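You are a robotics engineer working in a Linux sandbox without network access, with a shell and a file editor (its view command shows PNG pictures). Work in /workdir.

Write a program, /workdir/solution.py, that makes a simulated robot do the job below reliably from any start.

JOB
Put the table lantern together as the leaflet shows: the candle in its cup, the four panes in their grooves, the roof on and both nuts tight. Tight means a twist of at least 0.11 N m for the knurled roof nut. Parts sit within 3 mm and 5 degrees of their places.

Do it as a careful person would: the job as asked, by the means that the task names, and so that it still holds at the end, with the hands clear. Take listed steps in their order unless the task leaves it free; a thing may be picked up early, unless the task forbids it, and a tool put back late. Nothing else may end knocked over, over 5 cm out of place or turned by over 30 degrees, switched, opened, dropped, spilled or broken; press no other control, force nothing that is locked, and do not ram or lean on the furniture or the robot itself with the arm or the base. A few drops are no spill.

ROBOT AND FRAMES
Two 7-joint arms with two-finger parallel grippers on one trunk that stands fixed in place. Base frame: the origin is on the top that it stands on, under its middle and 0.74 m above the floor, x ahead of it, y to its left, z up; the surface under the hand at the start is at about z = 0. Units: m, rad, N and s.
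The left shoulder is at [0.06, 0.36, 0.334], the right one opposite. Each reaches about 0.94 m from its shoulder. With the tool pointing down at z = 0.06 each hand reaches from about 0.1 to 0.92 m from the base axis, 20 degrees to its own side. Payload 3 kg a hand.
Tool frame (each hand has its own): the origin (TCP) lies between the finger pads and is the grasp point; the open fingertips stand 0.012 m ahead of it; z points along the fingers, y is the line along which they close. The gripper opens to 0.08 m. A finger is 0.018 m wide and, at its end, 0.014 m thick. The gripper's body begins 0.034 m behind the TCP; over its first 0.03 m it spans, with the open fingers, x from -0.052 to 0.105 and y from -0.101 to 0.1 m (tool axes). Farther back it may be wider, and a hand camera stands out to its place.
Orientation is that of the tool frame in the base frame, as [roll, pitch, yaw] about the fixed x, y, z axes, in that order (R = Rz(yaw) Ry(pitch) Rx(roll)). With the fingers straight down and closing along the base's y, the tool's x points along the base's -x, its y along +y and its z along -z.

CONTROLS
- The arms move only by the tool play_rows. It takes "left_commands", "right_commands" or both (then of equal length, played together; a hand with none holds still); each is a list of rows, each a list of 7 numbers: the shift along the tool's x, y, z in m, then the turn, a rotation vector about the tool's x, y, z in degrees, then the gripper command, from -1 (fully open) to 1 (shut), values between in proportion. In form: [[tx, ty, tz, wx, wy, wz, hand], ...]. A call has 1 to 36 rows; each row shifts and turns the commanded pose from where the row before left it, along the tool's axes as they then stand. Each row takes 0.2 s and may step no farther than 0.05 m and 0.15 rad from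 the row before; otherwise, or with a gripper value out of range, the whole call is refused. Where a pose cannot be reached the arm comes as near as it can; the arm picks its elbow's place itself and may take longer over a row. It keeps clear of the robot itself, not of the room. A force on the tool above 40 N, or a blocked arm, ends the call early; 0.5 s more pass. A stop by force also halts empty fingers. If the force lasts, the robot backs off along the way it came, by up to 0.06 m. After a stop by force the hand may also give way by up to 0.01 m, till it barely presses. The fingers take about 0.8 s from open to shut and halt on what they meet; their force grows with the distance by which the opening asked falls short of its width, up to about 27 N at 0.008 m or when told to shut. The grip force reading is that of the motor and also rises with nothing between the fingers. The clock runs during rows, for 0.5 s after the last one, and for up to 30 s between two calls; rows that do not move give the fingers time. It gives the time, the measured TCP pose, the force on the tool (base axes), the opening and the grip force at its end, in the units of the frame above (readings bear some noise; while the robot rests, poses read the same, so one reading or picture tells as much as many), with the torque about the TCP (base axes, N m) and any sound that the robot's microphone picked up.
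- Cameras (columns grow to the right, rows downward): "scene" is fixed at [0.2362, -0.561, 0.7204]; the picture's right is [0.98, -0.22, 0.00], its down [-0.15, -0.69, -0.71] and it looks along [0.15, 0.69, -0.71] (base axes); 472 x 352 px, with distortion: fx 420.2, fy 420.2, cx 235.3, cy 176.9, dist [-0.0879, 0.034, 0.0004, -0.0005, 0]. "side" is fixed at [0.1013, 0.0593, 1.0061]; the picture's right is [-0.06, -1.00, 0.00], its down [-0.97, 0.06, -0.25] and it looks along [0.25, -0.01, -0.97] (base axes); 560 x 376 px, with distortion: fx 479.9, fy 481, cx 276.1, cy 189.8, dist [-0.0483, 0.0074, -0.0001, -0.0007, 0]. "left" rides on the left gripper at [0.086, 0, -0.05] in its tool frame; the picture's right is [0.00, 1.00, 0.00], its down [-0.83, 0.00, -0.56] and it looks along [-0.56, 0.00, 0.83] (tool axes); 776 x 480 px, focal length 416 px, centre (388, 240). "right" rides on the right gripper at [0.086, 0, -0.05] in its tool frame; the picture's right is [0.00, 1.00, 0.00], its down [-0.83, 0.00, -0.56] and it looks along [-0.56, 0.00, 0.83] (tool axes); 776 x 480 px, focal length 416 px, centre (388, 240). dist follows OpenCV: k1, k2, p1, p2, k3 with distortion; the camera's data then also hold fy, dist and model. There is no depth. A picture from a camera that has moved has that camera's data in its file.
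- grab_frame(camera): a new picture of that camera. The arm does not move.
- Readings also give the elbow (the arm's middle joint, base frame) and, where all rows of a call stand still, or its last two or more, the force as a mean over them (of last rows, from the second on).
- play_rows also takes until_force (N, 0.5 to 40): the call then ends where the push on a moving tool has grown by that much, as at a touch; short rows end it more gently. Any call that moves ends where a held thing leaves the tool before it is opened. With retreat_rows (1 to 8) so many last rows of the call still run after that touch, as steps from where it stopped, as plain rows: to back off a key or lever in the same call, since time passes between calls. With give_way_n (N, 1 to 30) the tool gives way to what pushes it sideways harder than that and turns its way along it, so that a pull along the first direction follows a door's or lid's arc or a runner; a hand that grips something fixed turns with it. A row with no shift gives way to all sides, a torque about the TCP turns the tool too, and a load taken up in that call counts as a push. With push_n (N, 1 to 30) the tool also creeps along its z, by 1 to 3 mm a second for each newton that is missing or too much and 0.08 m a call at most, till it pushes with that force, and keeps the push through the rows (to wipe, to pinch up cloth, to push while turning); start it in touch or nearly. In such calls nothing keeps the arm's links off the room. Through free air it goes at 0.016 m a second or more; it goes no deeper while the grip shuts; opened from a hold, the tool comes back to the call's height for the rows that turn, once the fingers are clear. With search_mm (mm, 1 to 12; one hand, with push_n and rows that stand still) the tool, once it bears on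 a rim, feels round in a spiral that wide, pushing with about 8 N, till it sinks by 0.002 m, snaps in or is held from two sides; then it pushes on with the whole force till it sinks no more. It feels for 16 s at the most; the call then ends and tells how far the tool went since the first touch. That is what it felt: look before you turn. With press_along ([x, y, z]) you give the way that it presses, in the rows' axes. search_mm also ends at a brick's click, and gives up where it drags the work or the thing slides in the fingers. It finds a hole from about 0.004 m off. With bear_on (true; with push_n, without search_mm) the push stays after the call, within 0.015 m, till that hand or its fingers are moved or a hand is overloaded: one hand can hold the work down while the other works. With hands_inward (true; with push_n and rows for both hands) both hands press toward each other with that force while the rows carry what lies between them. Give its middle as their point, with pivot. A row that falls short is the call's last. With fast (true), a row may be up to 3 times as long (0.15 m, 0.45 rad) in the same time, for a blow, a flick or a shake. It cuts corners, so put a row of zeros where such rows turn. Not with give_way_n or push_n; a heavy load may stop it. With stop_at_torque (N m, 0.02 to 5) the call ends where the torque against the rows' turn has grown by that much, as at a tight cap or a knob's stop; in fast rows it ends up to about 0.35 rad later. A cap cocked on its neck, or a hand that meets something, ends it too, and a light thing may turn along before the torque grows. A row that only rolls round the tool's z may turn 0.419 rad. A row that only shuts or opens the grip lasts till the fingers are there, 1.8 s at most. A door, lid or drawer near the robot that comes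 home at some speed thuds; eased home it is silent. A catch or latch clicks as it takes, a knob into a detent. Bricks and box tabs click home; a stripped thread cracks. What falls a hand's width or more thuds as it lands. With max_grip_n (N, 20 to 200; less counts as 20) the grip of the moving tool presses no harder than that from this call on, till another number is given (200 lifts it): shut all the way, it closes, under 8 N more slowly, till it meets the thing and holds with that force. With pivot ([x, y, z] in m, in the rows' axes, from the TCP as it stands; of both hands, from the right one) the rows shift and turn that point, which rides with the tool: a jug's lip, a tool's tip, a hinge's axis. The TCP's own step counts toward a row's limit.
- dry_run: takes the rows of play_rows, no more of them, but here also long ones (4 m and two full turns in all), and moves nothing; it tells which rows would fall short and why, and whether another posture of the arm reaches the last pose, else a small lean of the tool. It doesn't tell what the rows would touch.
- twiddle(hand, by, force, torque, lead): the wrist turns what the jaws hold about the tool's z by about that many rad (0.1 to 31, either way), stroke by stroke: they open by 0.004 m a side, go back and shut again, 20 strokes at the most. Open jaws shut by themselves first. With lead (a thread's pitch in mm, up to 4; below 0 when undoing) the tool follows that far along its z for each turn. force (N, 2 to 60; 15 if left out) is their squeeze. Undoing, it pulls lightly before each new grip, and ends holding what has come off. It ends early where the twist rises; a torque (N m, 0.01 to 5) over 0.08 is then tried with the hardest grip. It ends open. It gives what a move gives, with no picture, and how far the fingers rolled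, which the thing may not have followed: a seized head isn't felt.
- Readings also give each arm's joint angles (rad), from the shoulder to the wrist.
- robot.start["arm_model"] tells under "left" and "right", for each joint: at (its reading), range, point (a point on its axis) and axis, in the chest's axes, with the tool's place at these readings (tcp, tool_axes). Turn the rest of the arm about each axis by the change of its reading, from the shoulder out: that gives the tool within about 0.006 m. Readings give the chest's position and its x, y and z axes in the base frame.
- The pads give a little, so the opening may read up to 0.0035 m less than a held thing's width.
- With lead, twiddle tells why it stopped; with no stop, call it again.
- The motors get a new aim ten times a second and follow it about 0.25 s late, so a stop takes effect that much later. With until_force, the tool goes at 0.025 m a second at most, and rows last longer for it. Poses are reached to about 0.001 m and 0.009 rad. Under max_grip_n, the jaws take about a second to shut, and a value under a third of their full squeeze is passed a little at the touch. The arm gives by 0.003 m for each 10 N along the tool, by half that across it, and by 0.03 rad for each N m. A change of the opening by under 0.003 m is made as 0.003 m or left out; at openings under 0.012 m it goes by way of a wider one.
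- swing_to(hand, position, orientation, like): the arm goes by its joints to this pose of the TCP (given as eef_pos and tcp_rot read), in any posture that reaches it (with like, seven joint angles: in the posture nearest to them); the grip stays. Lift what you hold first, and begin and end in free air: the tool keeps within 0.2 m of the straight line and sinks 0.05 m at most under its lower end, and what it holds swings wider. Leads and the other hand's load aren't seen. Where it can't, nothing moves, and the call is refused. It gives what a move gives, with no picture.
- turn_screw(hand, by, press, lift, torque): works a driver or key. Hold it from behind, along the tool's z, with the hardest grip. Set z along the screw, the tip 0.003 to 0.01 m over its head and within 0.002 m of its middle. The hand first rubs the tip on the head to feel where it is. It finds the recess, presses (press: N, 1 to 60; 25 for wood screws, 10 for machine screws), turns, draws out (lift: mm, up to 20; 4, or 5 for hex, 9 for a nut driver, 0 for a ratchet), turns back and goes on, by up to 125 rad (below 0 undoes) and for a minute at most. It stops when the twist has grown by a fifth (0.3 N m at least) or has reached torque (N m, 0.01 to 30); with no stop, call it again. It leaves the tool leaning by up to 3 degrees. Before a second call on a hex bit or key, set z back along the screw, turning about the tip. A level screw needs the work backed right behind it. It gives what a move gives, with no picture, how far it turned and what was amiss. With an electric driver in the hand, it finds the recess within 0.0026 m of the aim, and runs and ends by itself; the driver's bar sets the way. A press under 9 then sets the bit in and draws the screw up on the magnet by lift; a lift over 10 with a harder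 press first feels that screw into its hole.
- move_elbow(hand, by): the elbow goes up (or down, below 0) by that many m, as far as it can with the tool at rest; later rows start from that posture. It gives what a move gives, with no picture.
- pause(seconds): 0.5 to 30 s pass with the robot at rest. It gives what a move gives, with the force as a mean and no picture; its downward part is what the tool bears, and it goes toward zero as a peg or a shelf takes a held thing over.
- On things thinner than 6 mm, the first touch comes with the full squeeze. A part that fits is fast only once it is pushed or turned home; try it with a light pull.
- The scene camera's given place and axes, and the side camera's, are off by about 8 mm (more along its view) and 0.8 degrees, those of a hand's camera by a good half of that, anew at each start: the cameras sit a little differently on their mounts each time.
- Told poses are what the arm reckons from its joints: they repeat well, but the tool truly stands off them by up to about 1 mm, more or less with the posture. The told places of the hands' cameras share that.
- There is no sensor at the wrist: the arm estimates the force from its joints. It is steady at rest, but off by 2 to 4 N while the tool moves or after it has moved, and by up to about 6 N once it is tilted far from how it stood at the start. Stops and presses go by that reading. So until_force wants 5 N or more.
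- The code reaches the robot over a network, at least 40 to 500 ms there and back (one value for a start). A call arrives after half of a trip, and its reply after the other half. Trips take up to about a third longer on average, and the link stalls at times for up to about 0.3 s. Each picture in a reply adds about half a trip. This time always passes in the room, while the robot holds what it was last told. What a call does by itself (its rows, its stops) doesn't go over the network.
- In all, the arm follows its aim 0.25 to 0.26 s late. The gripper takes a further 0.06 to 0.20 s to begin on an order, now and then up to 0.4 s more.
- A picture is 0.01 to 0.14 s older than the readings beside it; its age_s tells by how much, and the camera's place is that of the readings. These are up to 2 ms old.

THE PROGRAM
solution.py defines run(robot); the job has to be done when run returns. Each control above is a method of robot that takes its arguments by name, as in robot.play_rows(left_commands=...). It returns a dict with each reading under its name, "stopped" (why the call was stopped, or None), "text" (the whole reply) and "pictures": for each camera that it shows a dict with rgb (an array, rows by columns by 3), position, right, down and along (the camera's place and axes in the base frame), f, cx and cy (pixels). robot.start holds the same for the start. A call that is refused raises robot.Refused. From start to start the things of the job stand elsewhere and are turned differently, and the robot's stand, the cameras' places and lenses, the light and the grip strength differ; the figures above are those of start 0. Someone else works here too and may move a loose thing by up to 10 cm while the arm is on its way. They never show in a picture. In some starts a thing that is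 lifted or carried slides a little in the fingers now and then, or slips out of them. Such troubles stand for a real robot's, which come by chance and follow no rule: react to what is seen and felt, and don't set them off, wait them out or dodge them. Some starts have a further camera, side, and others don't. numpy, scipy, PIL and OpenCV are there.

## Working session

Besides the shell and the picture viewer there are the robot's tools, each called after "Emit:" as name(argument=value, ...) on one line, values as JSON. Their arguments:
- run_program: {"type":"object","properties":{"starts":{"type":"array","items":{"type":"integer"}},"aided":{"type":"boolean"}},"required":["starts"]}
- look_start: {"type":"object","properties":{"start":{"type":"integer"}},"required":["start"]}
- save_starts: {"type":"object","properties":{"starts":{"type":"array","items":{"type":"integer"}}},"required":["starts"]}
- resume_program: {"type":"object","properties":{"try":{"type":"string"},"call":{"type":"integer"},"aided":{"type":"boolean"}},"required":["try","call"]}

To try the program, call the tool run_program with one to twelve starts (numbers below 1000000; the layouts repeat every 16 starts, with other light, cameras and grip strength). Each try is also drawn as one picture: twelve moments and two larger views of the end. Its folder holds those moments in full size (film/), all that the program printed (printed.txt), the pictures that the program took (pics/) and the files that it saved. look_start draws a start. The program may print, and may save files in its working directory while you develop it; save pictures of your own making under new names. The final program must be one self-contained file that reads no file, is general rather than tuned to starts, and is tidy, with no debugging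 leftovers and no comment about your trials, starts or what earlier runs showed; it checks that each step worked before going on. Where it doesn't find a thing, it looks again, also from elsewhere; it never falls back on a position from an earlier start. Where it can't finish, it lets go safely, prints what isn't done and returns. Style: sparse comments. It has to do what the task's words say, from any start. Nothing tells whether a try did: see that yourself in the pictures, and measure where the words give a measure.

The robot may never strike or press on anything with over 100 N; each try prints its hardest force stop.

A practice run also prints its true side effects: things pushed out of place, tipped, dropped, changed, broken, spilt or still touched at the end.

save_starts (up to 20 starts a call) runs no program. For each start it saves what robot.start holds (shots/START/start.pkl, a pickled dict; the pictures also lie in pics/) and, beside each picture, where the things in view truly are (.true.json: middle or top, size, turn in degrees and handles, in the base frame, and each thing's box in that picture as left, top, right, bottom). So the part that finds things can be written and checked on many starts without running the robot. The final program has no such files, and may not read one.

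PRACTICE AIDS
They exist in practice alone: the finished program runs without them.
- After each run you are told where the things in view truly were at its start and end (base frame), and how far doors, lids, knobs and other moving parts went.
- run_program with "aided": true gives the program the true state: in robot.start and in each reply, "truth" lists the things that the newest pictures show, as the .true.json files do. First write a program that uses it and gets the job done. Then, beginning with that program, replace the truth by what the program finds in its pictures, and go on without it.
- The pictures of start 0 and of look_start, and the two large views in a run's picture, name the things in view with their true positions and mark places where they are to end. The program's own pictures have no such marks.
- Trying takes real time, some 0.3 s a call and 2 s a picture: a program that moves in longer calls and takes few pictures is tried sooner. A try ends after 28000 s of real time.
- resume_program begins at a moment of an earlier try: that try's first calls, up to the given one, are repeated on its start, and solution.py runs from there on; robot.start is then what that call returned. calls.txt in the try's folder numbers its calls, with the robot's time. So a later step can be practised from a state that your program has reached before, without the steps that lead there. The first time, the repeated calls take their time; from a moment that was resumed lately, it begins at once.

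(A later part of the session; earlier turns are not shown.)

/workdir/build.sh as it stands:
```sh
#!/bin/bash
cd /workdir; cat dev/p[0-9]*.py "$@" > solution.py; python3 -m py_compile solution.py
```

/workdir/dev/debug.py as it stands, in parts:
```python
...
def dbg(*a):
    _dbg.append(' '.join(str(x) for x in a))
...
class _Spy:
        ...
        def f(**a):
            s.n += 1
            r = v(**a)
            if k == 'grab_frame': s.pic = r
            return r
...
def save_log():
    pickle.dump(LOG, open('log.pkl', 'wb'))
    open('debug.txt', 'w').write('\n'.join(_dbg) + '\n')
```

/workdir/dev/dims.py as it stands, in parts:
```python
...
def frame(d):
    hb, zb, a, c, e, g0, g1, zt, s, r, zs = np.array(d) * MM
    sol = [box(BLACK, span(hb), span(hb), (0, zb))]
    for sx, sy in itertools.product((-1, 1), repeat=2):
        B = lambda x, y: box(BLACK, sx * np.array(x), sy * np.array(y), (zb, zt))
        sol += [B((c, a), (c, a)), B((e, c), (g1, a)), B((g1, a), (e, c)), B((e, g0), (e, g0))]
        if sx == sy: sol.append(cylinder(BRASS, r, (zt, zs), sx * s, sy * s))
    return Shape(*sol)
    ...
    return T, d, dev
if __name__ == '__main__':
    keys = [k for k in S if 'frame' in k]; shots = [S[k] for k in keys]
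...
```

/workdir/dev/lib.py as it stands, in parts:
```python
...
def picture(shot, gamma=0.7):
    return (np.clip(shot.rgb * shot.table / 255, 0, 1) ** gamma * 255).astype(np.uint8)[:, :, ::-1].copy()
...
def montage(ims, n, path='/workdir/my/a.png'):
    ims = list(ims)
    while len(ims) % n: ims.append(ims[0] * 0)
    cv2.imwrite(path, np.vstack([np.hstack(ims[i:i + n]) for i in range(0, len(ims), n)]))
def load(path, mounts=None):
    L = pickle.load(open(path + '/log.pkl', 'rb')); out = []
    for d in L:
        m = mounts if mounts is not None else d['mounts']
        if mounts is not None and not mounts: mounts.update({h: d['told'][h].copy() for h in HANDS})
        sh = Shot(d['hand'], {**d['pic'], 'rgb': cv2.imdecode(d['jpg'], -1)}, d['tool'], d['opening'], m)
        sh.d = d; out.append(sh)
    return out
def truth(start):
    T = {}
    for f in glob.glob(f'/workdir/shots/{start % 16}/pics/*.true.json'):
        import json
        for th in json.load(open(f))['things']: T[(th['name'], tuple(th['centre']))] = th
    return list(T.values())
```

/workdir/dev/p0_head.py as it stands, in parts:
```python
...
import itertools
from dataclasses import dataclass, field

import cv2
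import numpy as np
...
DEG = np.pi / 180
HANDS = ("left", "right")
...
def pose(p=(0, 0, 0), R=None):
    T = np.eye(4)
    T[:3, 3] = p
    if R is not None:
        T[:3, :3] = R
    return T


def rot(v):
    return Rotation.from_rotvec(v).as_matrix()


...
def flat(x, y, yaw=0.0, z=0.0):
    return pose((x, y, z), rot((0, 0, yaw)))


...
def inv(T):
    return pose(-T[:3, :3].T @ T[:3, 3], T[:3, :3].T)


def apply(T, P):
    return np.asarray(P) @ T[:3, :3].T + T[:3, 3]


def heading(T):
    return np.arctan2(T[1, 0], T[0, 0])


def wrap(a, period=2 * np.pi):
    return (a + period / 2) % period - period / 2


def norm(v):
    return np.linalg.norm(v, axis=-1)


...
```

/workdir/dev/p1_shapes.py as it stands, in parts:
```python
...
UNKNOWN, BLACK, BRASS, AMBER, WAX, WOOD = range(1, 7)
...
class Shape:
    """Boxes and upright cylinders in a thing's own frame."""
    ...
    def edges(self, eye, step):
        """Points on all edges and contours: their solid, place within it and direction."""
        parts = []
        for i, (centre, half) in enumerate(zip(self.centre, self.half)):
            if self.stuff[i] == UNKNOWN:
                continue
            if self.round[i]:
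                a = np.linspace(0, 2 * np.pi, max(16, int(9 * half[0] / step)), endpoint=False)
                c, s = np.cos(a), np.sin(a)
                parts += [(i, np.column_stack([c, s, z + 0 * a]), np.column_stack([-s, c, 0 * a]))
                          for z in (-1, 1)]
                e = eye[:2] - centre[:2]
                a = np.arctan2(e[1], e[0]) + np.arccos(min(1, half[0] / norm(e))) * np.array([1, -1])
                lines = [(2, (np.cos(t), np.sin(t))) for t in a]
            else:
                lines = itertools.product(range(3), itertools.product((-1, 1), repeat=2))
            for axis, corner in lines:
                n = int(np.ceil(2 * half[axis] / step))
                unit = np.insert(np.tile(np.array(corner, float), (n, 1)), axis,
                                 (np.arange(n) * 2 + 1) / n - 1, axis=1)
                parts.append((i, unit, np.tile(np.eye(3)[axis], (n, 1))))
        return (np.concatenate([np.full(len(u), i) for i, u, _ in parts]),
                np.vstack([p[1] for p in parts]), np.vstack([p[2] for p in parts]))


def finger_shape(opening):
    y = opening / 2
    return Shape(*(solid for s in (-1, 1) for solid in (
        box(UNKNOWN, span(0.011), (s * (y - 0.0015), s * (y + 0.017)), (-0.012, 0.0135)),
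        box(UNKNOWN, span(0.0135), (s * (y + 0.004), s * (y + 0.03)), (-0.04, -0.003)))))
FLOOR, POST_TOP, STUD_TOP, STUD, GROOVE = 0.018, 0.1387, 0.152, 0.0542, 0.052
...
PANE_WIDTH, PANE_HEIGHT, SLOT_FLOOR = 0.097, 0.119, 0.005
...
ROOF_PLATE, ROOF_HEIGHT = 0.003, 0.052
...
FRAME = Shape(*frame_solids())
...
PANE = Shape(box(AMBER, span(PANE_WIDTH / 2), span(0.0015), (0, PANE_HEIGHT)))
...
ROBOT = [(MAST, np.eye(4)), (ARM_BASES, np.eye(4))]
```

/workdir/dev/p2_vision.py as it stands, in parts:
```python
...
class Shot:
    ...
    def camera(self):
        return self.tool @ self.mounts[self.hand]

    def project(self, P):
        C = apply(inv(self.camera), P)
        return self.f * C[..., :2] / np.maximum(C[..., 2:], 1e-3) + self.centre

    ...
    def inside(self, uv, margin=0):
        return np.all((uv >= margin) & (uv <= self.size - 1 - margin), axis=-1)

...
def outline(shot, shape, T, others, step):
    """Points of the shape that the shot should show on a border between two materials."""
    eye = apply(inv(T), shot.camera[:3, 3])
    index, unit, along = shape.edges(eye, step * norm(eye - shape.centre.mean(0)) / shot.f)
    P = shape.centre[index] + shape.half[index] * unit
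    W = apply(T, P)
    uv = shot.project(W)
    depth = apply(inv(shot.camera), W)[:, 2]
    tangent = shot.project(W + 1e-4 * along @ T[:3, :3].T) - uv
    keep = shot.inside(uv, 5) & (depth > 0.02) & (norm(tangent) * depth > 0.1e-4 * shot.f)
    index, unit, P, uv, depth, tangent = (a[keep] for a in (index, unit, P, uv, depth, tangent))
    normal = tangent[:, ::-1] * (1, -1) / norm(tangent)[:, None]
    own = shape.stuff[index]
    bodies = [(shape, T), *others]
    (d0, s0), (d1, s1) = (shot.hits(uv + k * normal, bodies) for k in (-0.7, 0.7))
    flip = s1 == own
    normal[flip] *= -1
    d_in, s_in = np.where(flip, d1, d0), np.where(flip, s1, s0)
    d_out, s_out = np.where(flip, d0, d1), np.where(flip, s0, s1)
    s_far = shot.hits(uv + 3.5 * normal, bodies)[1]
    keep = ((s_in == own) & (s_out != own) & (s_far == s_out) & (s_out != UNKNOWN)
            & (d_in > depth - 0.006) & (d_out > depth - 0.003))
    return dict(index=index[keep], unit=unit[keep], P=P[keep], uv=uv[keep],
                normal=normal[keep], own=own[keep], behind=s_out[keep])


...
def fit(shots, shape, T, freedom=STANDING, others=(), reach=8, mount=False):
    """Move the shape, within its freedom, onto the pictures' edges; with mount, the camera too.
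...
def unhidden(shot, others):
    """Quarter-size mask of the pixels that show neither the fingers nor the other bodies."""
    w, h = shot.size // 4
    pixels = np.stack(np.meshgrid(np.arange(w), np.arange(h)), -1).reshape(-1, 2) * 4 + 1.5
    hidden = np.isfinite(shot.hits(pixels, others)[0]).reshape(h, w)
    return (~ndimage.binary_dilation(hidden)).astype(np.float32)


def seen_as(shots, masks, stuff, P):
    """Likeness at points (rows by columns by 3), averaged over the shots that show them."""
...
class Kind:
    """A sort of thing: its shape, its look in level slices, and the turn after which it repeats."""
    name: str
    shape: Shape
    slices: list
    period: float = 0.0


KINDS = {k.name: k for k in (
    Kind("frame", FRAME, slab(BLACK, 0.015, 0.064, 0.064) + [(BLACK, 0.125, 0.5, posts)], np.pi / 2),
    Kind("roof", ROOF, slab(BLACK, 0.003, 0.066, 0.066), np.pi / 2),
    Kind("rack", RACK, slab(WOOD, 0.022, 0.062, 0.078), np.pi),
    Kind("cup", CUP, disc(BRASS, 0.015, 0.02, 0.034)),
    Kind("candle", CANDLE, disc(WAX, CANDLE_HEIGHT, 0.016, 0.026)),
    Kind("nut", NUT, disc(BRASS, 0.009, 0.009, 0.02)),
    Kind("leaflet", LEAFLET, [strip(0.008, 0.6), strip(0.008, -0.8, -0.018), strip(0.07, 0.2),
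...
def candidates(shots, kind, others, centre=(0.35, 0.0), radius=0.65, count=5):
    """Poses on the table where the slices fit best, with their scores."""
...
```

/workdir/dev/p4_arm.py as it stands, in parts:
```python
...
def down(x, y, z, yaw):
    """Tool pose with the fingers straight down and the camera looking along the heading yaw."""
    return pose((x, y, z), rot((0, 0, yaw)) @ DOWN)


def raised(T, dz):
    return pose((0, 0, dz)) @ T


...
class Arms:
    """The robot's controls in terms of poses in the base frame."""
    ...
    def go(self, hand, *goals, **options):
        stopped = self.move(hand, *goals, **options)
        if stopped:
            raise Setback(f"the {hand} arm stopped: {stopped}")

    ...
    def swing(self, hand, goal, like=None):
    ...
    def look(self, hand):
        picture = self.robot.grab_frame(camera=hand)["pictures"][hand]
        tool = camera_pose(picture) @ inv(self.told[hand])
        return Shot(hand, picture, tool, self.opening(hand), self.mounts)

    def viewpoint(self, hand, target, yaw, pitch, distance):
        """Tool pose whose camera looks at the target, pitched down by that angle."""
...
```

```bash
cd /workdir && cat dev/p4_arm.py dev/p6_job.py dev/debug.py dev/lib.py dev/t3.py dev/t2.py
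```

```text
# -------------------------------------------------------------------- arms

DOWN = np.diag([-1.0, 1.0, -1.0])


def down(x, y, z, yaw):
    """Tool pose with the fingers straight down and the camera looking along the heading yaw."""
    return pose((x, y, z), rot((0, 0, yaw)) @ DOWN)


def raised(T, dz):
    return pose((0, 0, dz)) @ T


class Setback(Exception):
    """A step didn't work."""


class Chain:
    """Kinematics of one arm, for many postures at once."""

    def __init__(self, model, chest):
        self.at, self.limits = np.array(model["at"]), np.array(model["range"])
        self.points = apply(chest, model["point"])
        self.axes = np.array(model["axis"]) @ chest[:3, :3].T
        self.axes /= norm(self.axes)[:, None]
        self.tool = chest @ pose(model["tcp"], Rotation.from_matrix(
            np.array(model["tool_axes"]).T).as_matrix())
        self.shoulder = self.points[0]

    def forward(self, q):
        """Tool poses, and each joint's point and axis."""
        T = np.tile(np.eye(4), (len(q), 1, 1))
        points, axes = [], []
        for p, a, turn in zip(self.points, self.axes, (q - self.at).T):
            points.append(T[:, :3, :3] @ p + T[:, :3, 3])
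            axes.append(T[:, :3, :3] @ a)
            R = rot(turn[:, None] * a)
            T[:, :3, 3] = points[-1] - (T[:, :3, :3] @ R) @ p
            T[:, :3, :3] = T[:, :3, :3] @ R
        return T @ self.tool, np.stack(points, 1), np.stack(axes, 1)

    def solve(self, targets):
        """Elbow-up postures for the tool poses, and how awkward they are (inf: out of reach)."""
        targets = np.array(targets).reshape(-1, 4, 4)
        goal = np.repeat(targets, 2, axis=0)
        d = goal[:, :3, 3] - self.shoulder
        q = np.tile([0, -0.1, 0, 2.2, 0, 0.9, 0], (len(goal), 1))
        q[:, 0] = np.arctan2(d[:, 1], d[:, 0]) * self.axes[0, 2]
        q[:, 4] = np.tile([-0.25, 0.25], len(targets))
        T, _, axes = self.forward(q)
        x, want = T[:, :3, 0], goal[:, :3, 0]
        q[:, 6] = np.arctan2((np.cross(x, want) * axes[:, 6]).sum(1), (x * want).sum(1))
        low, high = self.limits.T
        ease = np.array([0, 0, 1.0, 0, 0.5, 0, 0])
        for i in range(60):
            q[:, 6] = wrap(q[:, 6] - self.limits[6].mean()) + self.limits[6].mean()
            T, points, axes = self.forward(q)
            error = np.hstack([goal[:, :3, 3] - T[:, :3, 3], 0.3 * Rotation.from_matrix(
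                goal[:, :3, :3] @ T[:, :3, :3].transpose(0, 2, 1)).as_rotvec()])
            J = np.concatenate([np.cross(axes, T[:, None, :3, 3] - points), 0.3 * axes], 2)
            beyond = q - np.clip(q, low + 0.16, high - 0.16)
            soft = (ease + 200 * (beyond != 0) * (np.arange(7) < 6)) * (1e-4 if i < 50 else 0)
            pull = np.where(beyond != 0, beyond, q) * soft
            H = J @ J.transpose(0, 2, 1) + (soft + 3e-4)[:, :, None] * np.eye(7)
            step = np.linalg.solve(H, J @ error[..., None] - pull[..., None])[..., 0]
            q += step / np.maximum(1, np.abs(step).max(1) / 0.25)[:, None]
        margin = np.minimum(q - low, high - q).min(1)
        cost = q ** 2 @ ease + 8 * np.maximum(0, 0.4 - margin) ** 2 + np.maximum(0, 1.1 - q[:, 3])
        cost[(norm(error) > 5e-4) | (margin < 0.06)] = np.inf
        best = cost.reshape(-1, 2).argmin(1) + 2 * np.arange(len(targets))
        return q[best], cost[best]


def camera_pose(picture):
    axes = np.column_stack([picture[k] for k in ("right", "down", "along")])
    return pose(picture["position"], Rotation.from_matrix(axes).as_matrix())


class Arms:
    """The robot's controls in terms of poses in the base frame."""

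    def __init__(self, robot):
        self.robot, self.now = robot, robot.start
        chest = pose(self.now["chest position"], np.array(self.now["chest axes"]).T)
        self.chain = {h: Chain(self.now["arm_model"][h], chest) for h in HANDS}
        self.aim = {h: self.tool(h) for h in HANDS}
        self.grip = dict.fromkeys(HANDS, -1.0)
        self.told = {h: inv(self.tool(h)) @ camera_pose(self.now["pictures"][h]) for h in HANDS}
        self.mounts = {h: self.told[h].copy() for h in HANDS}

    def tool(self, hand):
        return pose(self.now[hand + "_eef_pos"],
                    Rotation.from_euler("xyz", self.now[hand + "_tcp_rot"]).as_matrix())

    def joints(self, hand):
        return np.array(self.now[hand + "_joint angles"])

    def opening(self, hand):
        return self.now[hand + "_opening"]

    def force(self, hand):
        return np.array(self.now[hand + "_contact_force"])

    def call(self, control, **arguments):
        try:
            self.now = getattr(self.robot, control)(**arguments)
        except self.robot.Refused as refusal:
            raise Setback(f"{control} was refused: {refusal}") from None
        return self.now["stopped"]

    def rows(self, hand, goals, step, turn):
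        rows, A = [], self.aim[hand]
        for B in goals:
            shift, spin = B[:3, 3] - A[:3, 3], rotvec(inv(A) @ B)
            n = int(max(norm(shift) / step, norm(spin) / turn)) + 1
            for i in range(n):
                local = shift @ A[:3, :3] @ rot(spin * i / n) / n
                rows.append([float(v) for v in (*local, *(spin / n / DEG), self.grip[hand])])
            A = B
        return rows

    def move(self, hand, *goals, step=0.03, turn=0.12, **options):
        """Straight lines through the goals; returns why it was stopped, if it was."""
        rows = self.rows(hand, goals, step, turn)
        for i in range(0, len(rows), 36):
            stopped = self.call("play_rows", **{hand + "_commands": rows[i:i + 36]}, **options)
            if stopped:
                break
        distance, angle = gap(self.tool(hand), goals[-1])
        arrived = not stopped and distance < 0.004 and angle < 0.03
        self.aim[hand] = goals[-1] if arrived else self.tool(hand)
        return stopped or (None if arrived else "fell short")

    def go(self, hand, *goals, **options):
        stopped = self.move(hand, *goals, **options)
        if stopped:
            raise Setback(f"the {hand} arm stopped: {stopped}")

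    def reaches(self, hand, *goals):
        rows = self.rows(hand, goals, 0.25, 1.0)
        return "fall short" not in self.robot.dry_run(**{hand + "_commands": rows})["text"]

    def swing(self, hand, goal, like=None):
        if like is None:
            like = self.chain[hand].solve(goal)[0][0]
        stopped = self.call(
            "swing_to", hand=hand, position=goal[:3, 3].tolist(), like=like.tolist(),
            orientation=Rotation.from_matrix(goal[:3, :3]).as_euler("xyz").tolist())
        self.aim[hand] = self.tool(hand) if stopped else goal
        if stopped:
            raise Setback(f"the {hand} arm stopped: {stopped}")

    def jaws(self, hand, opening, **options):
        self.grip[hand] = float(np.clip(1 - opening / 0.04, -1, 1))
        row = [0.0] * 6 + [self.grip[hand]]
        self.call("play_rows", **{hand + "_commands": [row] * 2}, **options)
        return self.opening(hand)

    def look(self, hand):
        picture = self.robot.grab_frame(camera=hand)["pictures"][hand]
        tool = camera_pose(picture) @ inv(self.told[hand])
        return Shot(hand, picture, tool, self.opening(hand), self.mounts)

    def viewpoint(self, hand, target, yaw, pitch, distance):
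        """Tool pose whose camera looks at the target, pitched down by that angle."""
        along = np.array([np.cos(yaw) * np.cos(pitch), np.sin(yaw) * np.cos(pitch), -np.sin(pitch)])
        right = np.array([-np.sin(yaw), np.cos(yaw), 0])
        axes = np.column_stack([right, np.cross(along, right), along])
        return pose(target - distance * along, axes) @ inv(self.told[hand])


# --------------------------------------------------------------------- job

SIDE = {"left": 1, "right": -1}
TRAVEL = 0.3


def studs_shown(shots, T):
    """How much brass the shots show at the places of the frame's studs."""
    P = apply(T, [[(s, s, STUD_TOP - 0.005) for s in (-STUD, STUD)]])
    return seen_as(shots, [unhidden(shot, ()) for shot in shots], BRASS, P).mean()


class Job:
    def __init__(self, robot):
        self.arms = Arms(robot)
        self.where = {}
        self.busy = None

    def park(self, hand):
        self.arms.swing(hand, down(0.36, 0.39 * SIDE[hand], 0.75, 0))

    def use(self, hand):
        if self.busy not in (None, hand):
            self.park(self.busy)
        self.busy = hand

    def overview(self, hand):
        self.use(hand)
        shots = []
        for x, pitch, distance in ((0.2, 92, 0.55), (0.36, 82, 0.62)):
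            target = np.array([x, 0.12 * SIDE[hand], 0])
            self.arms.swing(hand, self.arms.viewpoint(hand, target, 0, pitch * DEG, distance))
            shots.append(self.arms.look(hand))
        return shots

    def calibrate(self, hand, overview):
        """Find the camera's place on its mount by turning the hand over the frame."""
        arms = self.arms
        found = [fit(overview, FRAME, T) for T, _ in candidates(overview, KINDS["frame"], ROBOT, count=3)]
        T = max(found, key=lambda f: f[1])[0]
        yaws = wrap(heading(T), np.pi / 2) - SIDE[hand] * np.array([0, 80, 160, 220]) * DEG
        arms.swing(hand, down(*T[:2, 3], TRAVEL, yaws[0]))
        shots = []
        for yaw in yaws:
            arms.go(hand, down(*T[:2, 3], 0.22, yaw), turn=0.14)
            shots.append(arms.look(hand))
        arms.go(hand, raised(arms.aim[hand], TRAVEL - 0.22))
        T = fit(shots, FRAME, T, reach=24, mount=True)[0]
        T = max((T, T @ flat(0, 0, np.pi / 2)), key=lambda T: studs_shown(shots, T))
        T, share = fit(shots + overview, FRAME, T, reach=5, mount=True)
        dbg('calibrated', hand, T[:3, 3] * 1000, heading(T) / DEG, share, arms.mounts[hand][:3, 3] * 1000)
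        self.where["frame"] = T
        return shots

    def survey(self):
        for hand in HANDS:
            self.arms.go(hand, raised(self.arms.aim[hand], max(0.02, 0.4 - self.arms.aim[hand][2, 3])))
            self.park(hand)
        for hand in HANDS:
            self.calibrate(hand, self.overview(hand))



# ---- DEV ONLY ----
import pickle
np.set_printoptions(precision=2, suppress=True, linewidth=200)
LOG = []
_dbg = []
def dbg(*a):
    _dbg.append(' '.join(str(x) for x in a))
_look, _call, _init = Arms.look, Arms.call, Arms.__init__
class _Spy:
    def __init__(s, robot): s._r = robot; s.n = 0; s.pic = None
    def __getattr__(s, k):
        v = getattr(s._r, k)
        if k in ('start', 'Refused'): return v
        def f(**a):
            s.n += 1
            r = v(**a)
            if k == 'grab_frame': s.pic = r
            return r
        return f
def _i(self, robot):
    _init(self, _Spy(robot))
def _l(self, hand, *a, **k):
    sh = _look(self, hand, *a, **k); r = self.robot.pic; p = r['pictures'][hand]
    import inspect
    tag = '/'.join(f.function for f in inspect.stack()[1:4][::-1])
    LOG.append(dict(hand=hand, pic={k: v for k, v in p.items() if k != 'rgb'}, jpg=cv2.imencode('.png', np.asarray(p['rgb']))[1] if KEEP_RGB else None, tool=sh.tool.copy(), opening=sh.opening, truth=r.get('truth'), tag=tag, call=self.robot.n, time=self.now['time'], mounts={h: m.copy() for h, m in self.mounts.items()}, told=self.told))
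    sh.number = len(LOG) - 1
    dbg(f'   pic {sh.number} call {self.robot.n} {hand} {tag}')
    return sh
def _c(self, control, **a):
    st = _call(self, control, **a)
    h = a.get('hand') or ('left' if 'left_commands' in a else 'right')
    T = self.tool(h)
    opts = {k: v for k, v in a.items() if not k.endswith('commands') and k not in ('hand', 'position', 'orientation', 'like')}
    dbg(f'   [{self.robot.n} {self.now["time"]}] {control} {h} {opts or ""} p', T[:3, 3] * 1000, 'r', rotvec(T[:3, :3] @ DOWN) / DEG, 'F', self.force(h), 'M', self.now[h + '_torque'], 'open', self.opening(h), self.now[h + '_gripper_force'], 'q', self.joints(h), st or '')
    extra = [l for l in self.now['text'].split('\n') if not l.startswith(('time', 'left_', 'right_', 'chest', 'left joints', 'right joints'))]
    if extra: dbg('      >>', extra)
    return st
KEEP_RGB = True
Arms.__init__, Arms.look, Arms.call = _i, _l, _c
def save_log():
    pickle.dump(LOG, open('log.pkl', 'wb'))
    open('debug.txt', 'w').write('\n'.join(_dbg) + '\n')
import glob, os, pickle, sys
_d = os.path.dirname(os.path.abspath(__file__))
for _f in sorted(glob.glob(_d + '/p[0-9]*.py')):
    exec(compile(open(_f).read(), _f, 'exec'))
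np.set_printoptions(precision=2, suppress=True, linewidth=200)
TOLD = {'left': pose(np.array([84.7, -1.25, -50.35]) * MM, Rotation.from_euler('xyz', [-34.2, 0, 90], degrees=True).as_matrix()),
        'right': pose(np.array([86.15, 0.2, -50.75]) * MM, Rotation.from_euler('xyz', [-34.2, 0, 90], degrees=True).as_matrix())}
def campose(p):
    C = np.column_stack([p['right'], p['down'], p['along']]); U, _, V = np.linalg.svd(C)
    return pose(p['position'], U @ V)
def load_old(path, mounts):
    out = {}
    for d in pickle.load(open(path, 'rb')):
        if d['cam'] in HANDS:
            out[d['tag']] = Shot(d['cam'], d, campose(d) @ inv(TOLD[d['cam']]), d['state'][d['cam'] + '_opening'], mounts)
    return out
def picture(shot, gamma=0.7):
    return (np.clip(shot.rgb * shot.table / 255, 0, 1) ** gamma * 255).astype(np.uint8)[:, :, ::-1].copy()
def overlay(shot, bodies, scale=2, reach=4, step=5, crop=None, gamma=0.7):
    im = cv2.resize(picture(shot, gamma), None, fx=scale, fy=scale, interpolation=cv2.INTER_CUBIC)
    alluv = []
    for i, (shape, T) in enumerate(bodies):
        pts = outline(shot, shape, T, bodies[:i] + bodies[i + 1:], step)
        off = find_edges(shot, pts, reach)
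        alluv.append(pts['uv'])
        for uv, o in zip(pts['uv'], off):
            c = (0, 0, 255) if np.isnan(o) else (0, 255, 0) if abs(o) < 1 else (255, 255, 0)
            cv2.circle(im, tuple(np.round(((uv + 0.5) * scale - 0.5) * 16).astype(int)), 16, c, -1, cv2.LINE_AA, 4)
    if crop:
        uv = np.vstack(alluv); c = ((uv.min(0) + uv.max(0)) / 2 * scale) if len(uv) else np.array(im.shape[1::-1]) / 2
        im = cv2.getRectSubPix(im, crop, (float(round(c[0])), float(round(c[1]))))
    return im
def montage(ims, n, path='/workdir/my/a.png'):
    ims = list(ims)
    while len(ims) % n: ims.append(ims[0] * 0)
    cv2.imwrite(path, np.vstack([np.hstack(ims[i:i + n]) for i in range(0, len(ims), n)]))
def load(path, mounts=None):
    L = pickle.load(open(path + '/log.pkl', 'rb')); out = []
    for d in L:
        m = mounts if mounts is not None else d['mounts']
        if mounts is not None and not mounts: mounts.update({h: d['told'][h].copy() for h in HANDS})
        sh = Shot(d['hand'], {**d['pic'], 'rgb': cv2.imdecode(d['jpg'], -1)}, d['tool'], d['opening'], m)
        sh.d = d; out.append(sh)
    return out
def truth(start):
    T = {}
    for f in glob.glob(f'/workdir/shots/{start % 16}/pics/*.true.json'):
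        import json
        for th in json.load(open(f))['things']: T[(th['name'], tuple(th['centre']))] = th
    return list(T.values())
def run(robot):
    J = Job(robot); A = J.arms
    try:
        J.survey()
        h = 'right'
        for tgt, yaw, pitch, d in [((0.0, 0, 0.08), 150, 50, 0.42), ((0.0, 0, 0.1), 180, 50, 0.35), ((0.0, 0, 0.1), 200, 50, 0.35)]:
            try: A.swing(h, A.viewpoint(h, np.array(tgt), yaw * DEG, pitch * DEG, d)); A.look(h)
            except Setback as e: dbg(e)
        def probe(h, G):
            rows = A.rows(h, [raised(G, 0.3 - G[2,3]), G], 0.25, 1.0)
            return robot.dry_run(**{h + '_commands': rows})['text']
        for h in HANDS[::-1]:
            J.use(h)
            A.swing(h, down(0.2, 0, 0.3, np.pi))
            for yaw in (180, 90 * SIDE[h] * -1):
                A.swing(h, down(0.2, 0, 0.3, yaw * DEG))
                for x in np.arange(0.19, 0.07, -0.005):
                    t = probe(h, down(x, 0, 0.016, yaw * DEG))
                    if 'short' in t: dbg(h, yaw, x, t); break
        J.use('right'); A.swing('right', down(0.3, -0.25, 0.35, 90 * DEG))
        A.swing('left', A.viewpoint('left', np.array([0.3, -0.25, 0.42]), -90 * DEG, 25 * DEG, 0.33)); A.look('left')
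    finally:
        save_log()
from lib import *
import time
NAME={'frame':'lantern frame','roof':'lantern roof','rack':'pane rack','cup':'candle cup','candle':'lantern candle','nut':'knurled roof nut','leaflet':'leaflet'}
for run in sys.argv[1:]:
    st=int(run.split('start')[1]); S=load(run,{})[:4]; TR=truth(st)
    for k in KINDS.values():
        t=time.time(); c=candidates(S,k,count=4); t=time.time()-t
        out=[]
        for T,sc in c:
            sh=0
            if k.name!='leaflet': T,sh=fit(S,k.shape,T)
            tr=[x for x in TR if x['name']==NAME[k.name]]
            e=min([(round(norm(T[:2,3]-x['centre'][:2])*1000,1),round(wrap(heading(T)/DEG-x['yaw'],k.period/DEG or 1))) for x in tr],default=None)
            out.append(f"({sc:.2f} {sh:.2f} {e[0] if e else T[:2,3]} {e[1] if e else ''})")
        print(st,k.name,f'{t:.1f}s',*out)
```

```bash
cd /workdir && cat > dev/v1.py <<'EOF'
from lib import *
S=load('/workdir/runs/006_start6')
def draw(shot, bodies, scale=1):
    im=picture(shot)
    for shape,T in bodies:
        sh=Shape(*zip([BLACK]*len(shape.stuff),shape.round,shape.centre,shape.half))
        eye=apply(inv(T),shot.camera[:3,3])
        i,u,_=sh.edges(eye,0.002)
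        W=apply(T,sh.centre[i]+sh.half[i]*u)
        W=W[apply(inv(shot.camera),W)[:,2]>0.02]
        for uv in shot.project(W):
            if shot.inside(uv): im[int(uv[1]+.5),int(uv[0]+.5)]=(0,0,255)
    return im
if __name__=='__main__':
    montage([draw(s,ROBOT) for s in S[-4:]],2)
EOF
cd dev && python3 v1.py
```

```text
(no output)
```

View /workdir/my/a.png

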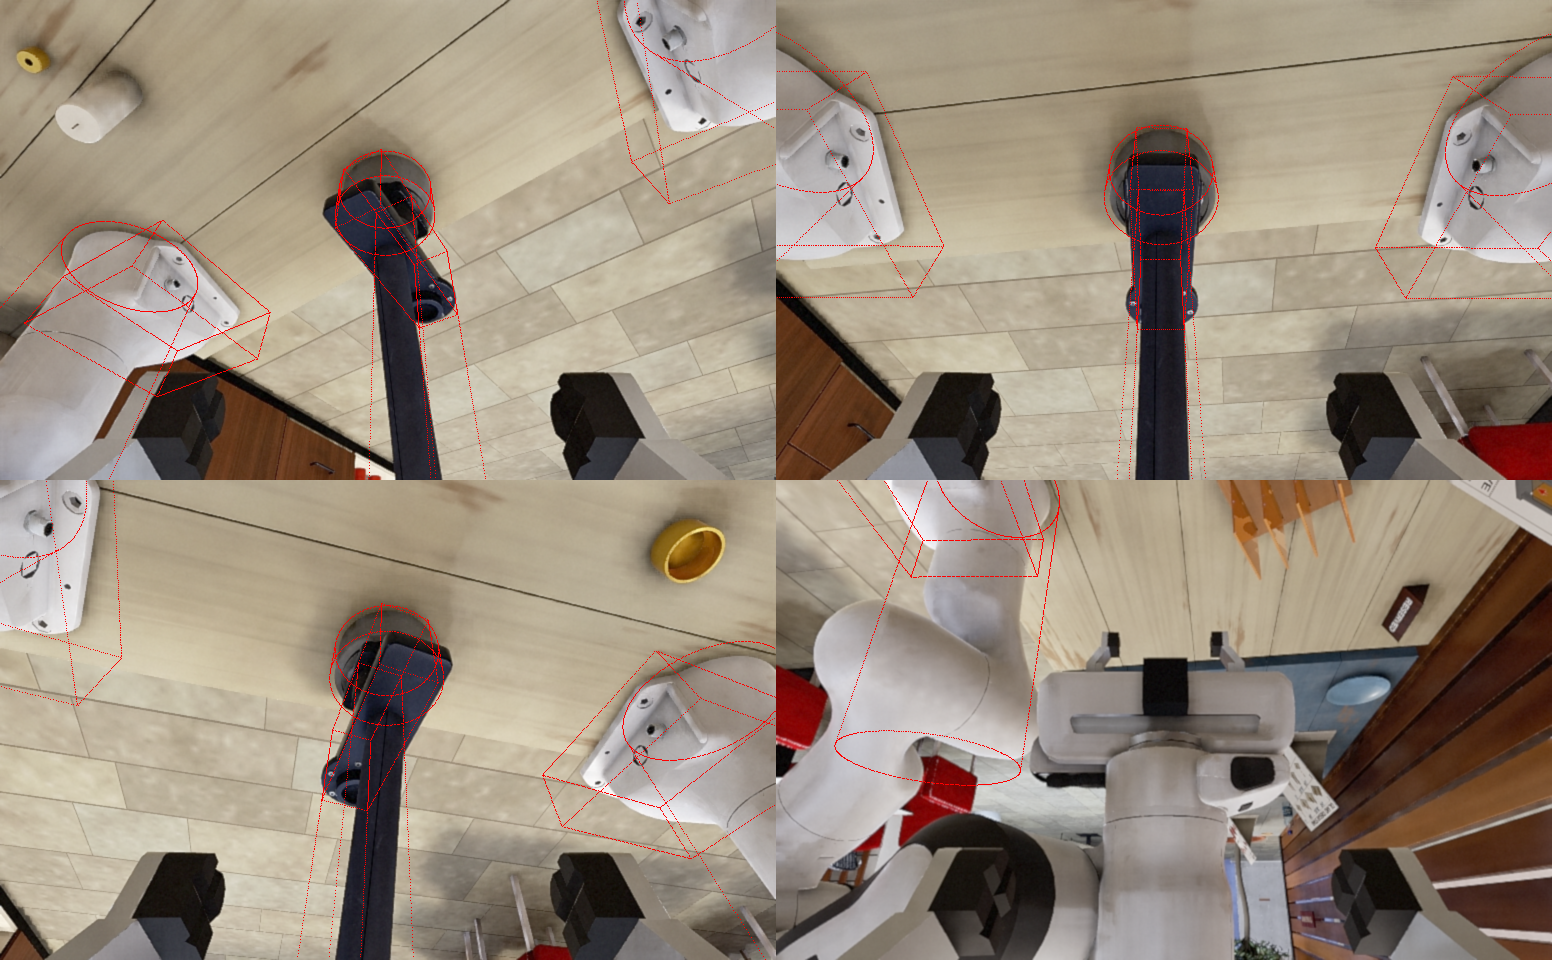

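```bash
cd /workdir/dev && cat > v2.py <<'EOF'
from lib import *
import json
for st in range(16):
    TR=truth(st)
    print(st,'; '.join(f"{t['name'].replace('lantern ','').replace('knurled roof ','').replace('candle cup','cup')} {t['centre'][0]:.2f},{t['centre'][1]:.2f}" for t in sorted(TR,key=lambda t:t['name']) if 'pane' not in t['name'] or 'rack' in t['name']))
for t in truth(0): print({k:v for k,v in t.items() if k not in('box',)})
EOF
python3 v2.py; python3 - <<'EOF'
import pickle
s=pickle.load(open('/workdir/shots/0/start.pkl','rb'))
print(s['arm_model']['left']['range'],s['arm_model']['right']['range'])
EOF
```

```text
0 ashtray 0.69,0.50; cup 0.33,0.14; nut 0.21,0.11; nut 0.35,0.07; candle 0.45,0.10; frame 0.34,-0.03; roof 0.33,0.34; leaflet 0.63,0.05; pane rack 0.40,-0.19
1 cup 0.30,0.10; nut 0.41,0.24; nut 0.23,-0.23; candle 0.09,-0.14; frame 0.34,-0.16; roof 0.12,0.18; leaflet 0.65,-0.13; pane rack 0.30,-0.35
2 cup 0.39,-0.18; nut 0.14,0.01; nut 0.09,-0.02; candle 0.21,0.14; roof 0.39,0.21; leaflet 0.63,-0.09; pane rack 0.26,-0.33; reserved sign 0.74,-0.54
3 cup 0.13,-0.21; nut 0.22,0.09; nut 0.38,0.21; candle 0.49,-0.22; frame 0.31,-0.17; roof 0.33,0.01; leaflet 0.66,-0.20; pane rack 0.37,-0.36
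4 cup 0.21,-0.31; nut 0.26,-0.07; nut 0.34,0.09; candle 0.18,-0.02; frame 0.33,-0.19; roof 0.45,-0.03; leaflet 0.69,-0.19; pane rack 0.42,-0.36
5 ashtray 0.72,0.55; cup 0.14,0.07; nut 0.15,0.13; nut 0.25,0.32; candle 0.49,0.04; frame 0.33,0.06; roof 0.46,0.20; leaflet 0.70,0.07
6 ashtray 0.66,0.38; cup 0.19,-0.19; nut 0.29,0.20; nut 0.39,0.23; candle 0.23,0.16; frame 0.34,-0.17; roof 0.43,0.03; leaflet 0.67,-0.07; pane rack 0.47,-0.34
7 cup 0.11,-0.00; nut 0.40,-0.03; nut 0.16,0.17; candle 0.10,0.20; frame 0.29,-0.07; roof 0.32,0.18; leaflet 0.62,-0.05; pane rack 0.37,-0.20; reserved sign 0.73,-0.52
8 cup 0.39,0.07; nut 0.10,0.11; nut 0.24,0.32; candle 0.38,0.19; frame 0.34,-0.10; roof 0.26,0.13; leaflet 0.66,-0.01; pane rack 0.26,-0.32
9 ashtray 0.67,0.55; cup 0.49,0.06; nut 0.19,0.13; nut 0.24,0.34; candle 0.22,-0.01; frame 0.34,0.01; roof 0.39,0.28; leaflet 0.66,0.13; reserved sign 0.79,-0.44
10 cup 0.11,0.01; nut 0.37,-0.04; nut 0.17,-0.06; candle 0.14,-0.23; frame 0.26,-0.13; roof 0.27,0.13; leaflet 0.56,-0.05; pane rack 0.29,-0.32; reserved sign 0.67,-0.61
11 cup 0.45,-0.13; nut -0.01,0.08; nut 0.16,0.06; candle 0.38,0.01; frame 0.30,-0.10; roof 0.21,0.23; leaflet 0.59,0.06; pane rack 0.39,-0.33
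12 ashtray 0.62,0.46; cup 0.43,-0.13; nut 0.24,0.26; nut 0.06,0.12; candle 0.21,0.09; roof 0.35,0.18; leaflet 0.62,0.01; pane rack 0.27,-0.27
13 cup 0.45,-0.13; nut 0.25,0.25; nut 0.43,-0.03; candle 0.22,0.09; frame 0.33,-0.06; roof 0.39,0.20; leaflet 0.67,-0.12; pane rack 0.23,-0.25
14 cup 0.47,-0.02; nut 0.27,0.13; nut 0.26,0.18; candle 0.45,0.10; frame 0.31,-0.01; roof 0.34,0.36; leaflet 0.66,0.09; pane rack 0.40,-0.23; reserved sign 0.70,-0.51
15 ashtray 0.64,0.52; cup 0.35,0.43; nut 0.25,0.33; nut 0.33,0.23; candle 0.33,0.11; frame 0.31,-0.02; roof 0.12,0.16; leaflet 0.62,-0.05; pane rack 0.35,-0.25
{'name': 'candle cup', 'centre': [0.334, 0.145, 0.013], 'size': [0.044, 0.044, 0.026], 'yaw': -138.0, 'tilt': 0, 'foot_top_z': [0.0, 0.026]}
{'name': 'lantern candle', 'centre': [0.454, 0.104, 0.039], 'size': [0.036, 0.036, 0.078], 'yaw': 139.0, 'tilt': 0, 'foot_top_z': [0.0, 0.078]}
{'name': 'amber pane', 'centre': [0.341, -0.192, 0.065], 'size': [0.097, 0.003, 0.119], 'yaw': -88.0, 'tilt': 2, 'foot_top_z': [0.005, 0.124]}
{'name': 'amber pane', 'centre': [0.38, -0.19, 0.065], 'size': [0.097, 0.003, 0.119], 'yaw': -88.0, 'tilt': 2, 'foot_top_z': [0.005, 0.124]}
{'name': 'amber pane', 'centre': [0.42, -0.188, 0.065], 'size': [0.097, 0.003, 0.119], 'yaw': -88.0, 'tilt': 2, 'foot_top_z': [0.005, 0.124]}
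{'name': 'amber pane', 'centre': [0.464, -0.186, 0.065], 'size': [0.097, 0.003, 0.119], 'yaw': -88.0, 'tilt': 2, 'foot_top_z': [0.005, 0.124]}
{'name': 'lantern roof', 'centre': [0.329, 0.342, 0.029], 'size': [0.132, 0.132, 0.057], 'yaw': -148.0, 'tilt': 0, 'foot_top_z': [0.0, 0.057]}
{'name': 'knurled roof nut', 'centre': [0.212, 0.108, 0.007], 'size': [0.02, 0.019, 0.014], 'yaw': -120.0, 'tilt': 0, 'foot_top_z': [0.0, 0.014]}
{'name': 'knurled roof nut', 'centre': [0.351, 0.067, 0.007], 'size': [0.02, 0.019, 0.014], 'yaw': 14.0, 'tilt': 0, 'foot_top_z': [0.0, 0.014]}
{'name': 'pane rack', 'centre': [0.402, -0.189, 0.013], 'size': [0.124, 0.156, 0.025], 'yaw': -88.0, 'tilt': 0, 'foot_top_z': [0.0, 0.025]}
{'name': 'leaflet', 'centre': [0.631, 0.049, 0.133], 'size': [0.42, 0.193, 0.265], 'yaw': -84.0, 'tilt': 0, 'foot_top_z': [0.0, 0.265]}
{'name': 'ashtray', 'centre': [0.687, 0.502, 0.018], 'size': [0.106, 0.106, 0.036], 'yaw': -85.0, 'tilt': 0, 'foot_top_z': [0.0, 0.036]}
{'name': 'lantern frame', 'centre': [0.345, -0.032, 0.076], 'size': [0.128, 0.128, 0.152], 'yaw': -85.0, 'tilt': 0, 'foot_top_z': [0.0, 0.152]}
[[-2.86234, 2.86234], [-1.72788, 1.72788], [-2.86234, 2.86234], [0.10472, 3.03687], [-2.86234, 2.86234], [-0.57596, 3.12414], [-3.64774, 2.07694]] [[-2.86234, 2.86234], [-1.72788, 1.72788], [-2.86234, 2.86234], [0.10472, 3.03687], [-2.86234, 2.86234], [-0.57596, 3.12414], [-3.64774, 2.07694]]
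```

```bash
cd /workdir/dev && python3 - <<'EOF'
import re
s=open('p1_shapes.py').read()
s=s.replace('''            if self.stuff[i] == UNKNOWN:
                continue
''','')
s=s.replace('''                np.vstack([p[1] for p in parts]), np.vstack([p[2] for p in parts]))
''','''                np.vstack([p[1] for p in parts]), np.vstack([p[2] for p in parts]))

    @cached_property
    def points(self):
        index, unit, _ = self.edges(np.ones(3), 0.006)
        return self.centre[index] + self.half[index] * unit
''')
open('p1_shapes.py','w').write(s)
s=open('p0_head.py').read()
s=s.replace("from dataclasses import dataclass, field\n","from dataclasses import dataclass\nfrom functools import cached_property\n")
open('p0_head.py','w').write(s)
s=open('p2_vision.py').read()
s=s.replace('''    keep = shot.inside(uv, 5) & (depth > 0.02) & (norm(tangent) * depth > 0.1e-4 * shot.f)
''','''    keep = (shot.inside(uv, 5) & (depth > 0.02) & (norm(tangent) * depth > 0.1e-4 * shot.f)
            & (shape.stuff[index] != UNKNOWN))
''')
s=s.replace('''    """A sort of thing: its shape, its look in level slices, and the turn after which it repeats."""
    name: str
    shape: Shape
    slices: list
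    period: float = 0.0
''','''    """A sort of thing: its shape, its look in level slices, the turn after which it repeats,
    and the height, width and jaw opening at which it is taken."""
    name: str
    shape: Shape
    slices: list
    period: float = 0.0
    height: float = 0.0
    width: float = 0.0
    opening: float = 0.0
''')
s=s.replace('''0.066, 0.066), np.pi / 2),''','''0.066, 0.066), np.pi / 2, 0.047, 0.03, 0.056),''')
s=s.replace('''0.02, 0.034)),''','''0.02, 0.034), 0, 0.024, 0.044, 0.062),''')
s=s.replace('''0.016, 0.026)),''','''0.016, 0.026), 0, 0.06, 0.036, 0.056),
    Kind("pane", PANE, [], np.pi, PANE_HEIGHT - 0.012, 0.003, 0.024),''')
s=s.replace('''0.009, 0.02)),''','''0.009, 0.02), 0, 0.0155, 0.0196, 0.036),''')
open('p2_vision.py','w').write(s)
EOF
cat > p5_plan.py <<'EOF'
# ---------------------------------------------------------------- planning

@dataclass(eq=False)
class Thing:
    kind: Kind
    T: np.ndarray

    @property
    def body(self):
        return self.kind.shape, self.T


def clearance(tools, opening, bodies):
    """For each tool pose, how near the hand comes to the bodies on its way in along the fingers."""
    y = opening / 2
    boxes = ((0, 0, 0.011, y + 0.015, 0.012), (0, 0, 0.014, y + 0.027, -0.01),
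             (0, 0, 0.031, 0.103, -0.034), (0.027, 0, 0.08, 0.02, -0.032), (0, 0, 0.039, 0.039, -0.1),
             (0.05, 0.05, 0.03, 0.03, -0.104), (-0.05, -0.05, 0.03, 0.03, -0.104))
    points = np.vstack([apply(T, shape.points) for shape, T in bodies])
    nearest = []
    for tool in tools:
        P = apply(inv(tool), points)
        P = P[(norm(P[:, :2]) < 0.16) & (P[:, 2] < 0.05)]
        nearest.append(min(
            norm(np.maximum(0, np.column_stack([np.abs(P[:, :2] - b[:2]) - b[2:4], P[:, 2] - b[4]])))
            .min(initial=0.04) for b in boxes))
    return np.array(nearest)


def grasps(thing, lean=0.0):
    """Tool poses that take the thing from above, leaning about the line that the jaws close on."""
    kind = thing.kind
    T = thing.T if kind.name == "pane" else flat(*thing.T[:2, 3], heading(thing.T))
    turns = np.arange(0, 360, 180 if kind.name == "pane" else 15) * DEG
    return [T @ down(0, 0, kind.height + 0.008 * abs(lean), turn) @ pose(R=rot((0, lean, 0)))
            for turn in turns]


def overhead(tool):
    return raised(tool, TRAVEL - tool[2, 3])


EOF
cat > p6_job.py <<'EOF'
# --------------------------------------------------------------------- job

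SIDE = {"left": 1, "right": -1}
TRAVEL = 0.32


def studs_shown(shots, T):
    """How much brass the shots show at the places of the frame's studs."""
    P = apply(T, [[(s, s, STUD_TOP - 0.005) for s in (-STUD, STUD)]])
    return seen_as(shots, [unhidden(shot, ()) for shot in shots], BRASS, P).mean()


def holes_hidden(shots, T):
    """How much black the shots show at the places of the roof's holes."""
    P = apply(T, [[(s, s, ROOF_PLATE / 2) for s in (-STUD, STUD)]])
    return seen_as(shots, [unhidden(shot, ()) for shot in shots], BLACK, P).mean()


def search(shots, kind, others, **area):
    """Things of the kind that the shots show, the surest first."""
    found = []
    for T, score in candidates(shots, kind, others, **area):
        share = 1
        if kind.name != "leaflet":
            T, share = fit(shots, kind.shape, T, others=others)
        dbg('     cand', kind.name, T[:3, 3] * 1000, round(heading(T) / DEG, 1), round(score, 2), round(share, 2))
        if share > 0.4:
            found.append((score * share, Thing(kind, T)))
    return [thing for _, thing in sorted(found, key=lambda f: -f[0])]


class Job:
    def __init__(self, robot):
        self.arms = Arms(robot)
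        self.things = []
        self.frame = None
        self.busy = None

    def bodies(self, *without):
        return ROBOT + [thing.body for thing in self.things if thing not in without]

    def park(self, hand):
        self.arms.swing(hand, down(0.36, 0.39 * SIDE[hand], 0.75, 0))

    def use(self, hand):
        if self.busy not in (None, hand):
            self.park(self.busy)
        self.busy = hand

    def overview(self, hand):
        self.use(hand)
        shots = []
        for x, pitch, distance in ((0.2, 92, 0.55), (0.36, 82, 0.62)):
            target = np.array([x, 0.12 * SIDE[hand], 0])
            self.arms.swing(hand, self.arms.viewpoint(hand, target, 0, pitch * DEG, distance))
            shots.append(self.arms.look(hand))
        return shots

    def calibrate(self, hand, overview):
        """Find the camera's place on its mount by turning the hand over the frame."""
        arms = self.arms
        T = search(overview, KINDS["frame"], ROBOT, count=3)[0].T
        yaws = wrap(heading(T), np.pi / 2) - SIDE[hand] * np.array([0, 80, 160, 220]) * DEG
        arms.swing(hand, down(*T[:2, 3], TRAVEL, yaws[0]))
        shots = []
        for yaw in yaws:
            arms.go(hand, down(*T[:2, 3], 0.22, yaw), turn=0.14)
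            shots.append(arms.look(hand))
        arms.go(hand, overhead(arms.aim[hand]))
        T = fit(shots, FRAME, T, reach=24, mount=True)[0]
        T = max((T, T @ flat(0, 0, np.pi / 2)), key=lambda T: studs_shown(shots, T))
        T, share = fit(shots + overview, FRAME, T, reach=5, mount=True)
        dbg('calibrated', hand, T[:3, 3] * 1000, heading(T) / DEG, share, arms.mounts[hand][:3, 3] * 1000)
        self.frame = Thing(KINDS["frame"], T)

    def survey(self):
        for hand in HANDS:
            self.arms.go(hand, raised(self.arms.aim[hand], max(0.02, 0.4 - self.arms.aim[hand][2, 3])))
            self.park(hand)
        shots = []
        for hand in HANDS:
            shots += self.overview(hand)
            self.calibrate(hand, shots[-2:])
        self.things = [self.frame]
        for name in ("leaflet", "rack", "roof", "candle", "cup", "nut"):
            self.things += search(shots, KINDS[name], self.bodies())[:2 if name == "nut" else 1]
        for thing in self.things:
            dbg('found', thing.kind.name, thing.T[:3, 3] * 1000, round(heading(thing.T) / DEG, 1))


EOF
cat > t4.py <<'EOF'
def run(robot):
    J = Job(robot)
    try:
        J.survey()
    finally:
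        save_log()
EOF
cd .. && ./build.sh dev/debug.py dev/t4.py
```

```text
(no output)
```

Emit:
run_program(starts=[1,11])

```text
start 1: the program ran to its end; ended at 57 s after 33 calls; force stops 0; side effects: none; picture: runs/007_start1/film.png
truly, at the start (base frame, m): candle cup middle [0.298, 0.099, 0.013], turned 33.0 degrees; lantern candle middle [0.09, -0.139, 0.039], turned 46.0 degrees; amber pane middle [0.242, -0.338, 0.065], turned -104.0 degrees; amber pane middle [0.281, -0.348, 0.065], turned -104.0 degrees; amber pane middle [0.32, -0.358, 0.065], turned -104.0 degrees; amber pane middle [0.362, -0.369, 0.065], turned -104.0 degrees; lantern roof middle [0.118, 0.176, 0.029], turned 113.0 degrees; knurled roof nut middle [0.41, 0.243, 0.007], turned -173.0 degrees; knurled roof nut middle [0.226, -0.229, 0.007], turned -59.0 degrees; pane rack middle [0.302, -0.353, 0.013], turned -104.0 degrees; leaflet middle [0.648, -0.131, 0.133], turned -69.0 degrees; lantern frame middle [0.335, -0.163, 0.076], turned -86.0 degrees
truly, at the end (base frame, m): candle cup middle [0.298, 0.099, 0.013], turned 33.0 degrees; lantern candle middle [0.09, -0.139, 0.039], turned 46.0 degrees; amber pane middle [0.242, -0.338, 0.065], turned -104.0 degrees; amber pane middle [0.281, -0.348, 0.065], turned -104.0 degrees; amber pane middle [0.32, -0.358, 0.065], turned -104.0 degrees; amber pane middle [0.362, -0.369, 0.065], turned -104.0 degrees; lantern roof middle [0.118, 0.176, 0.029], turned 113.0 degrees; knurled roof nut middle [0.41, 0.243, 0.007], turned -173.0 degrees; knurled roof nut middle [0.226, -0.229, 0.007], turned -59.0 degrees; lantern frame middle [0.335, -0.163, 0.076], turned -86.0 degrees; pane rack middle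 [0.302, -0.353, 0.013], turned -104.0 degrees; leaflet middle [0.648, -0.131, 0.133], turned -69.0 degrees

start 11: the program ran to its end; ended at 54 s after 33 calls; force stops 0; side effects: none; picture: runs/007_start11/film.png
truly, at the start (base frame, m): candle cup middle [0.454, -0.128, 0.013], turned -65.0 degrees; lantern candle middle [0.382, 0.01, 0.039], turned -87.0 degrees; amber pane middle [0.359, -0.377, 0.065], turned -34.0 degrees; amber pane middle [0.381, -0.343, 0.065], turned -34.0 degrees; amber pane middle [0.404, -0.31, 0.065], turned -34.0 degrees; amber pane middle [0.428, -0.274, 0.065], turned -34.0 degrees; lantern roof middle [0.211, 0.228, 0.029], turned -168.0 degrees; knurled roof nut middle [-0.006, 0.078, 0.007], turned -55.0 degrees; knurled roof nut middle [0.162, 0.055, 0.007], turned -36.0 degrees; leaflet middle [0.589, 0.055, 0.133], turned -55.0 degrees; pane rack middle [0.393, -0.325, 0.013], turned -34.0 degrees; lantern frame middle [0.298, -0.105, 0.076], turned -50.0 degrees
truly, at the end (base frame, m): candle cup middle [0.454, -0.128, 0.013], turned -65.0 degrees; lantern candle middle [0.382, 0.01, 0.039], turned -87.0 degrees; amber pane middle [0.359, -0.377, 0.065], turned -34.0 degrees; amber pane middle [0.381, -0.343, 0.065], turned -34.0 degrees; amber pane middle [0.404, -0.31, 0.065], turned -34.0 degrees; amber pane middle [0.428, -0.274, 0.065], turned -34.0 degrees; lantern roof middle [0.211, 0.228, 0.029], turned -168.0 degrees; knurled roof nut middle [-0.006, 0.078, 0.007], turned -55.0 degrees; knurled roof nut middle [0.162, 0.055, 0.007], turned -36.0 degrees; lantern frame middle [0.298, -0.105, 0.076], turned -50.0 degrees; pane rack middle [0.393, -0.325, 0.013], turned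 -34.0 degrees; leaflet middle [0.589, 0.055, 0.133], turned -55.0 degrees
```

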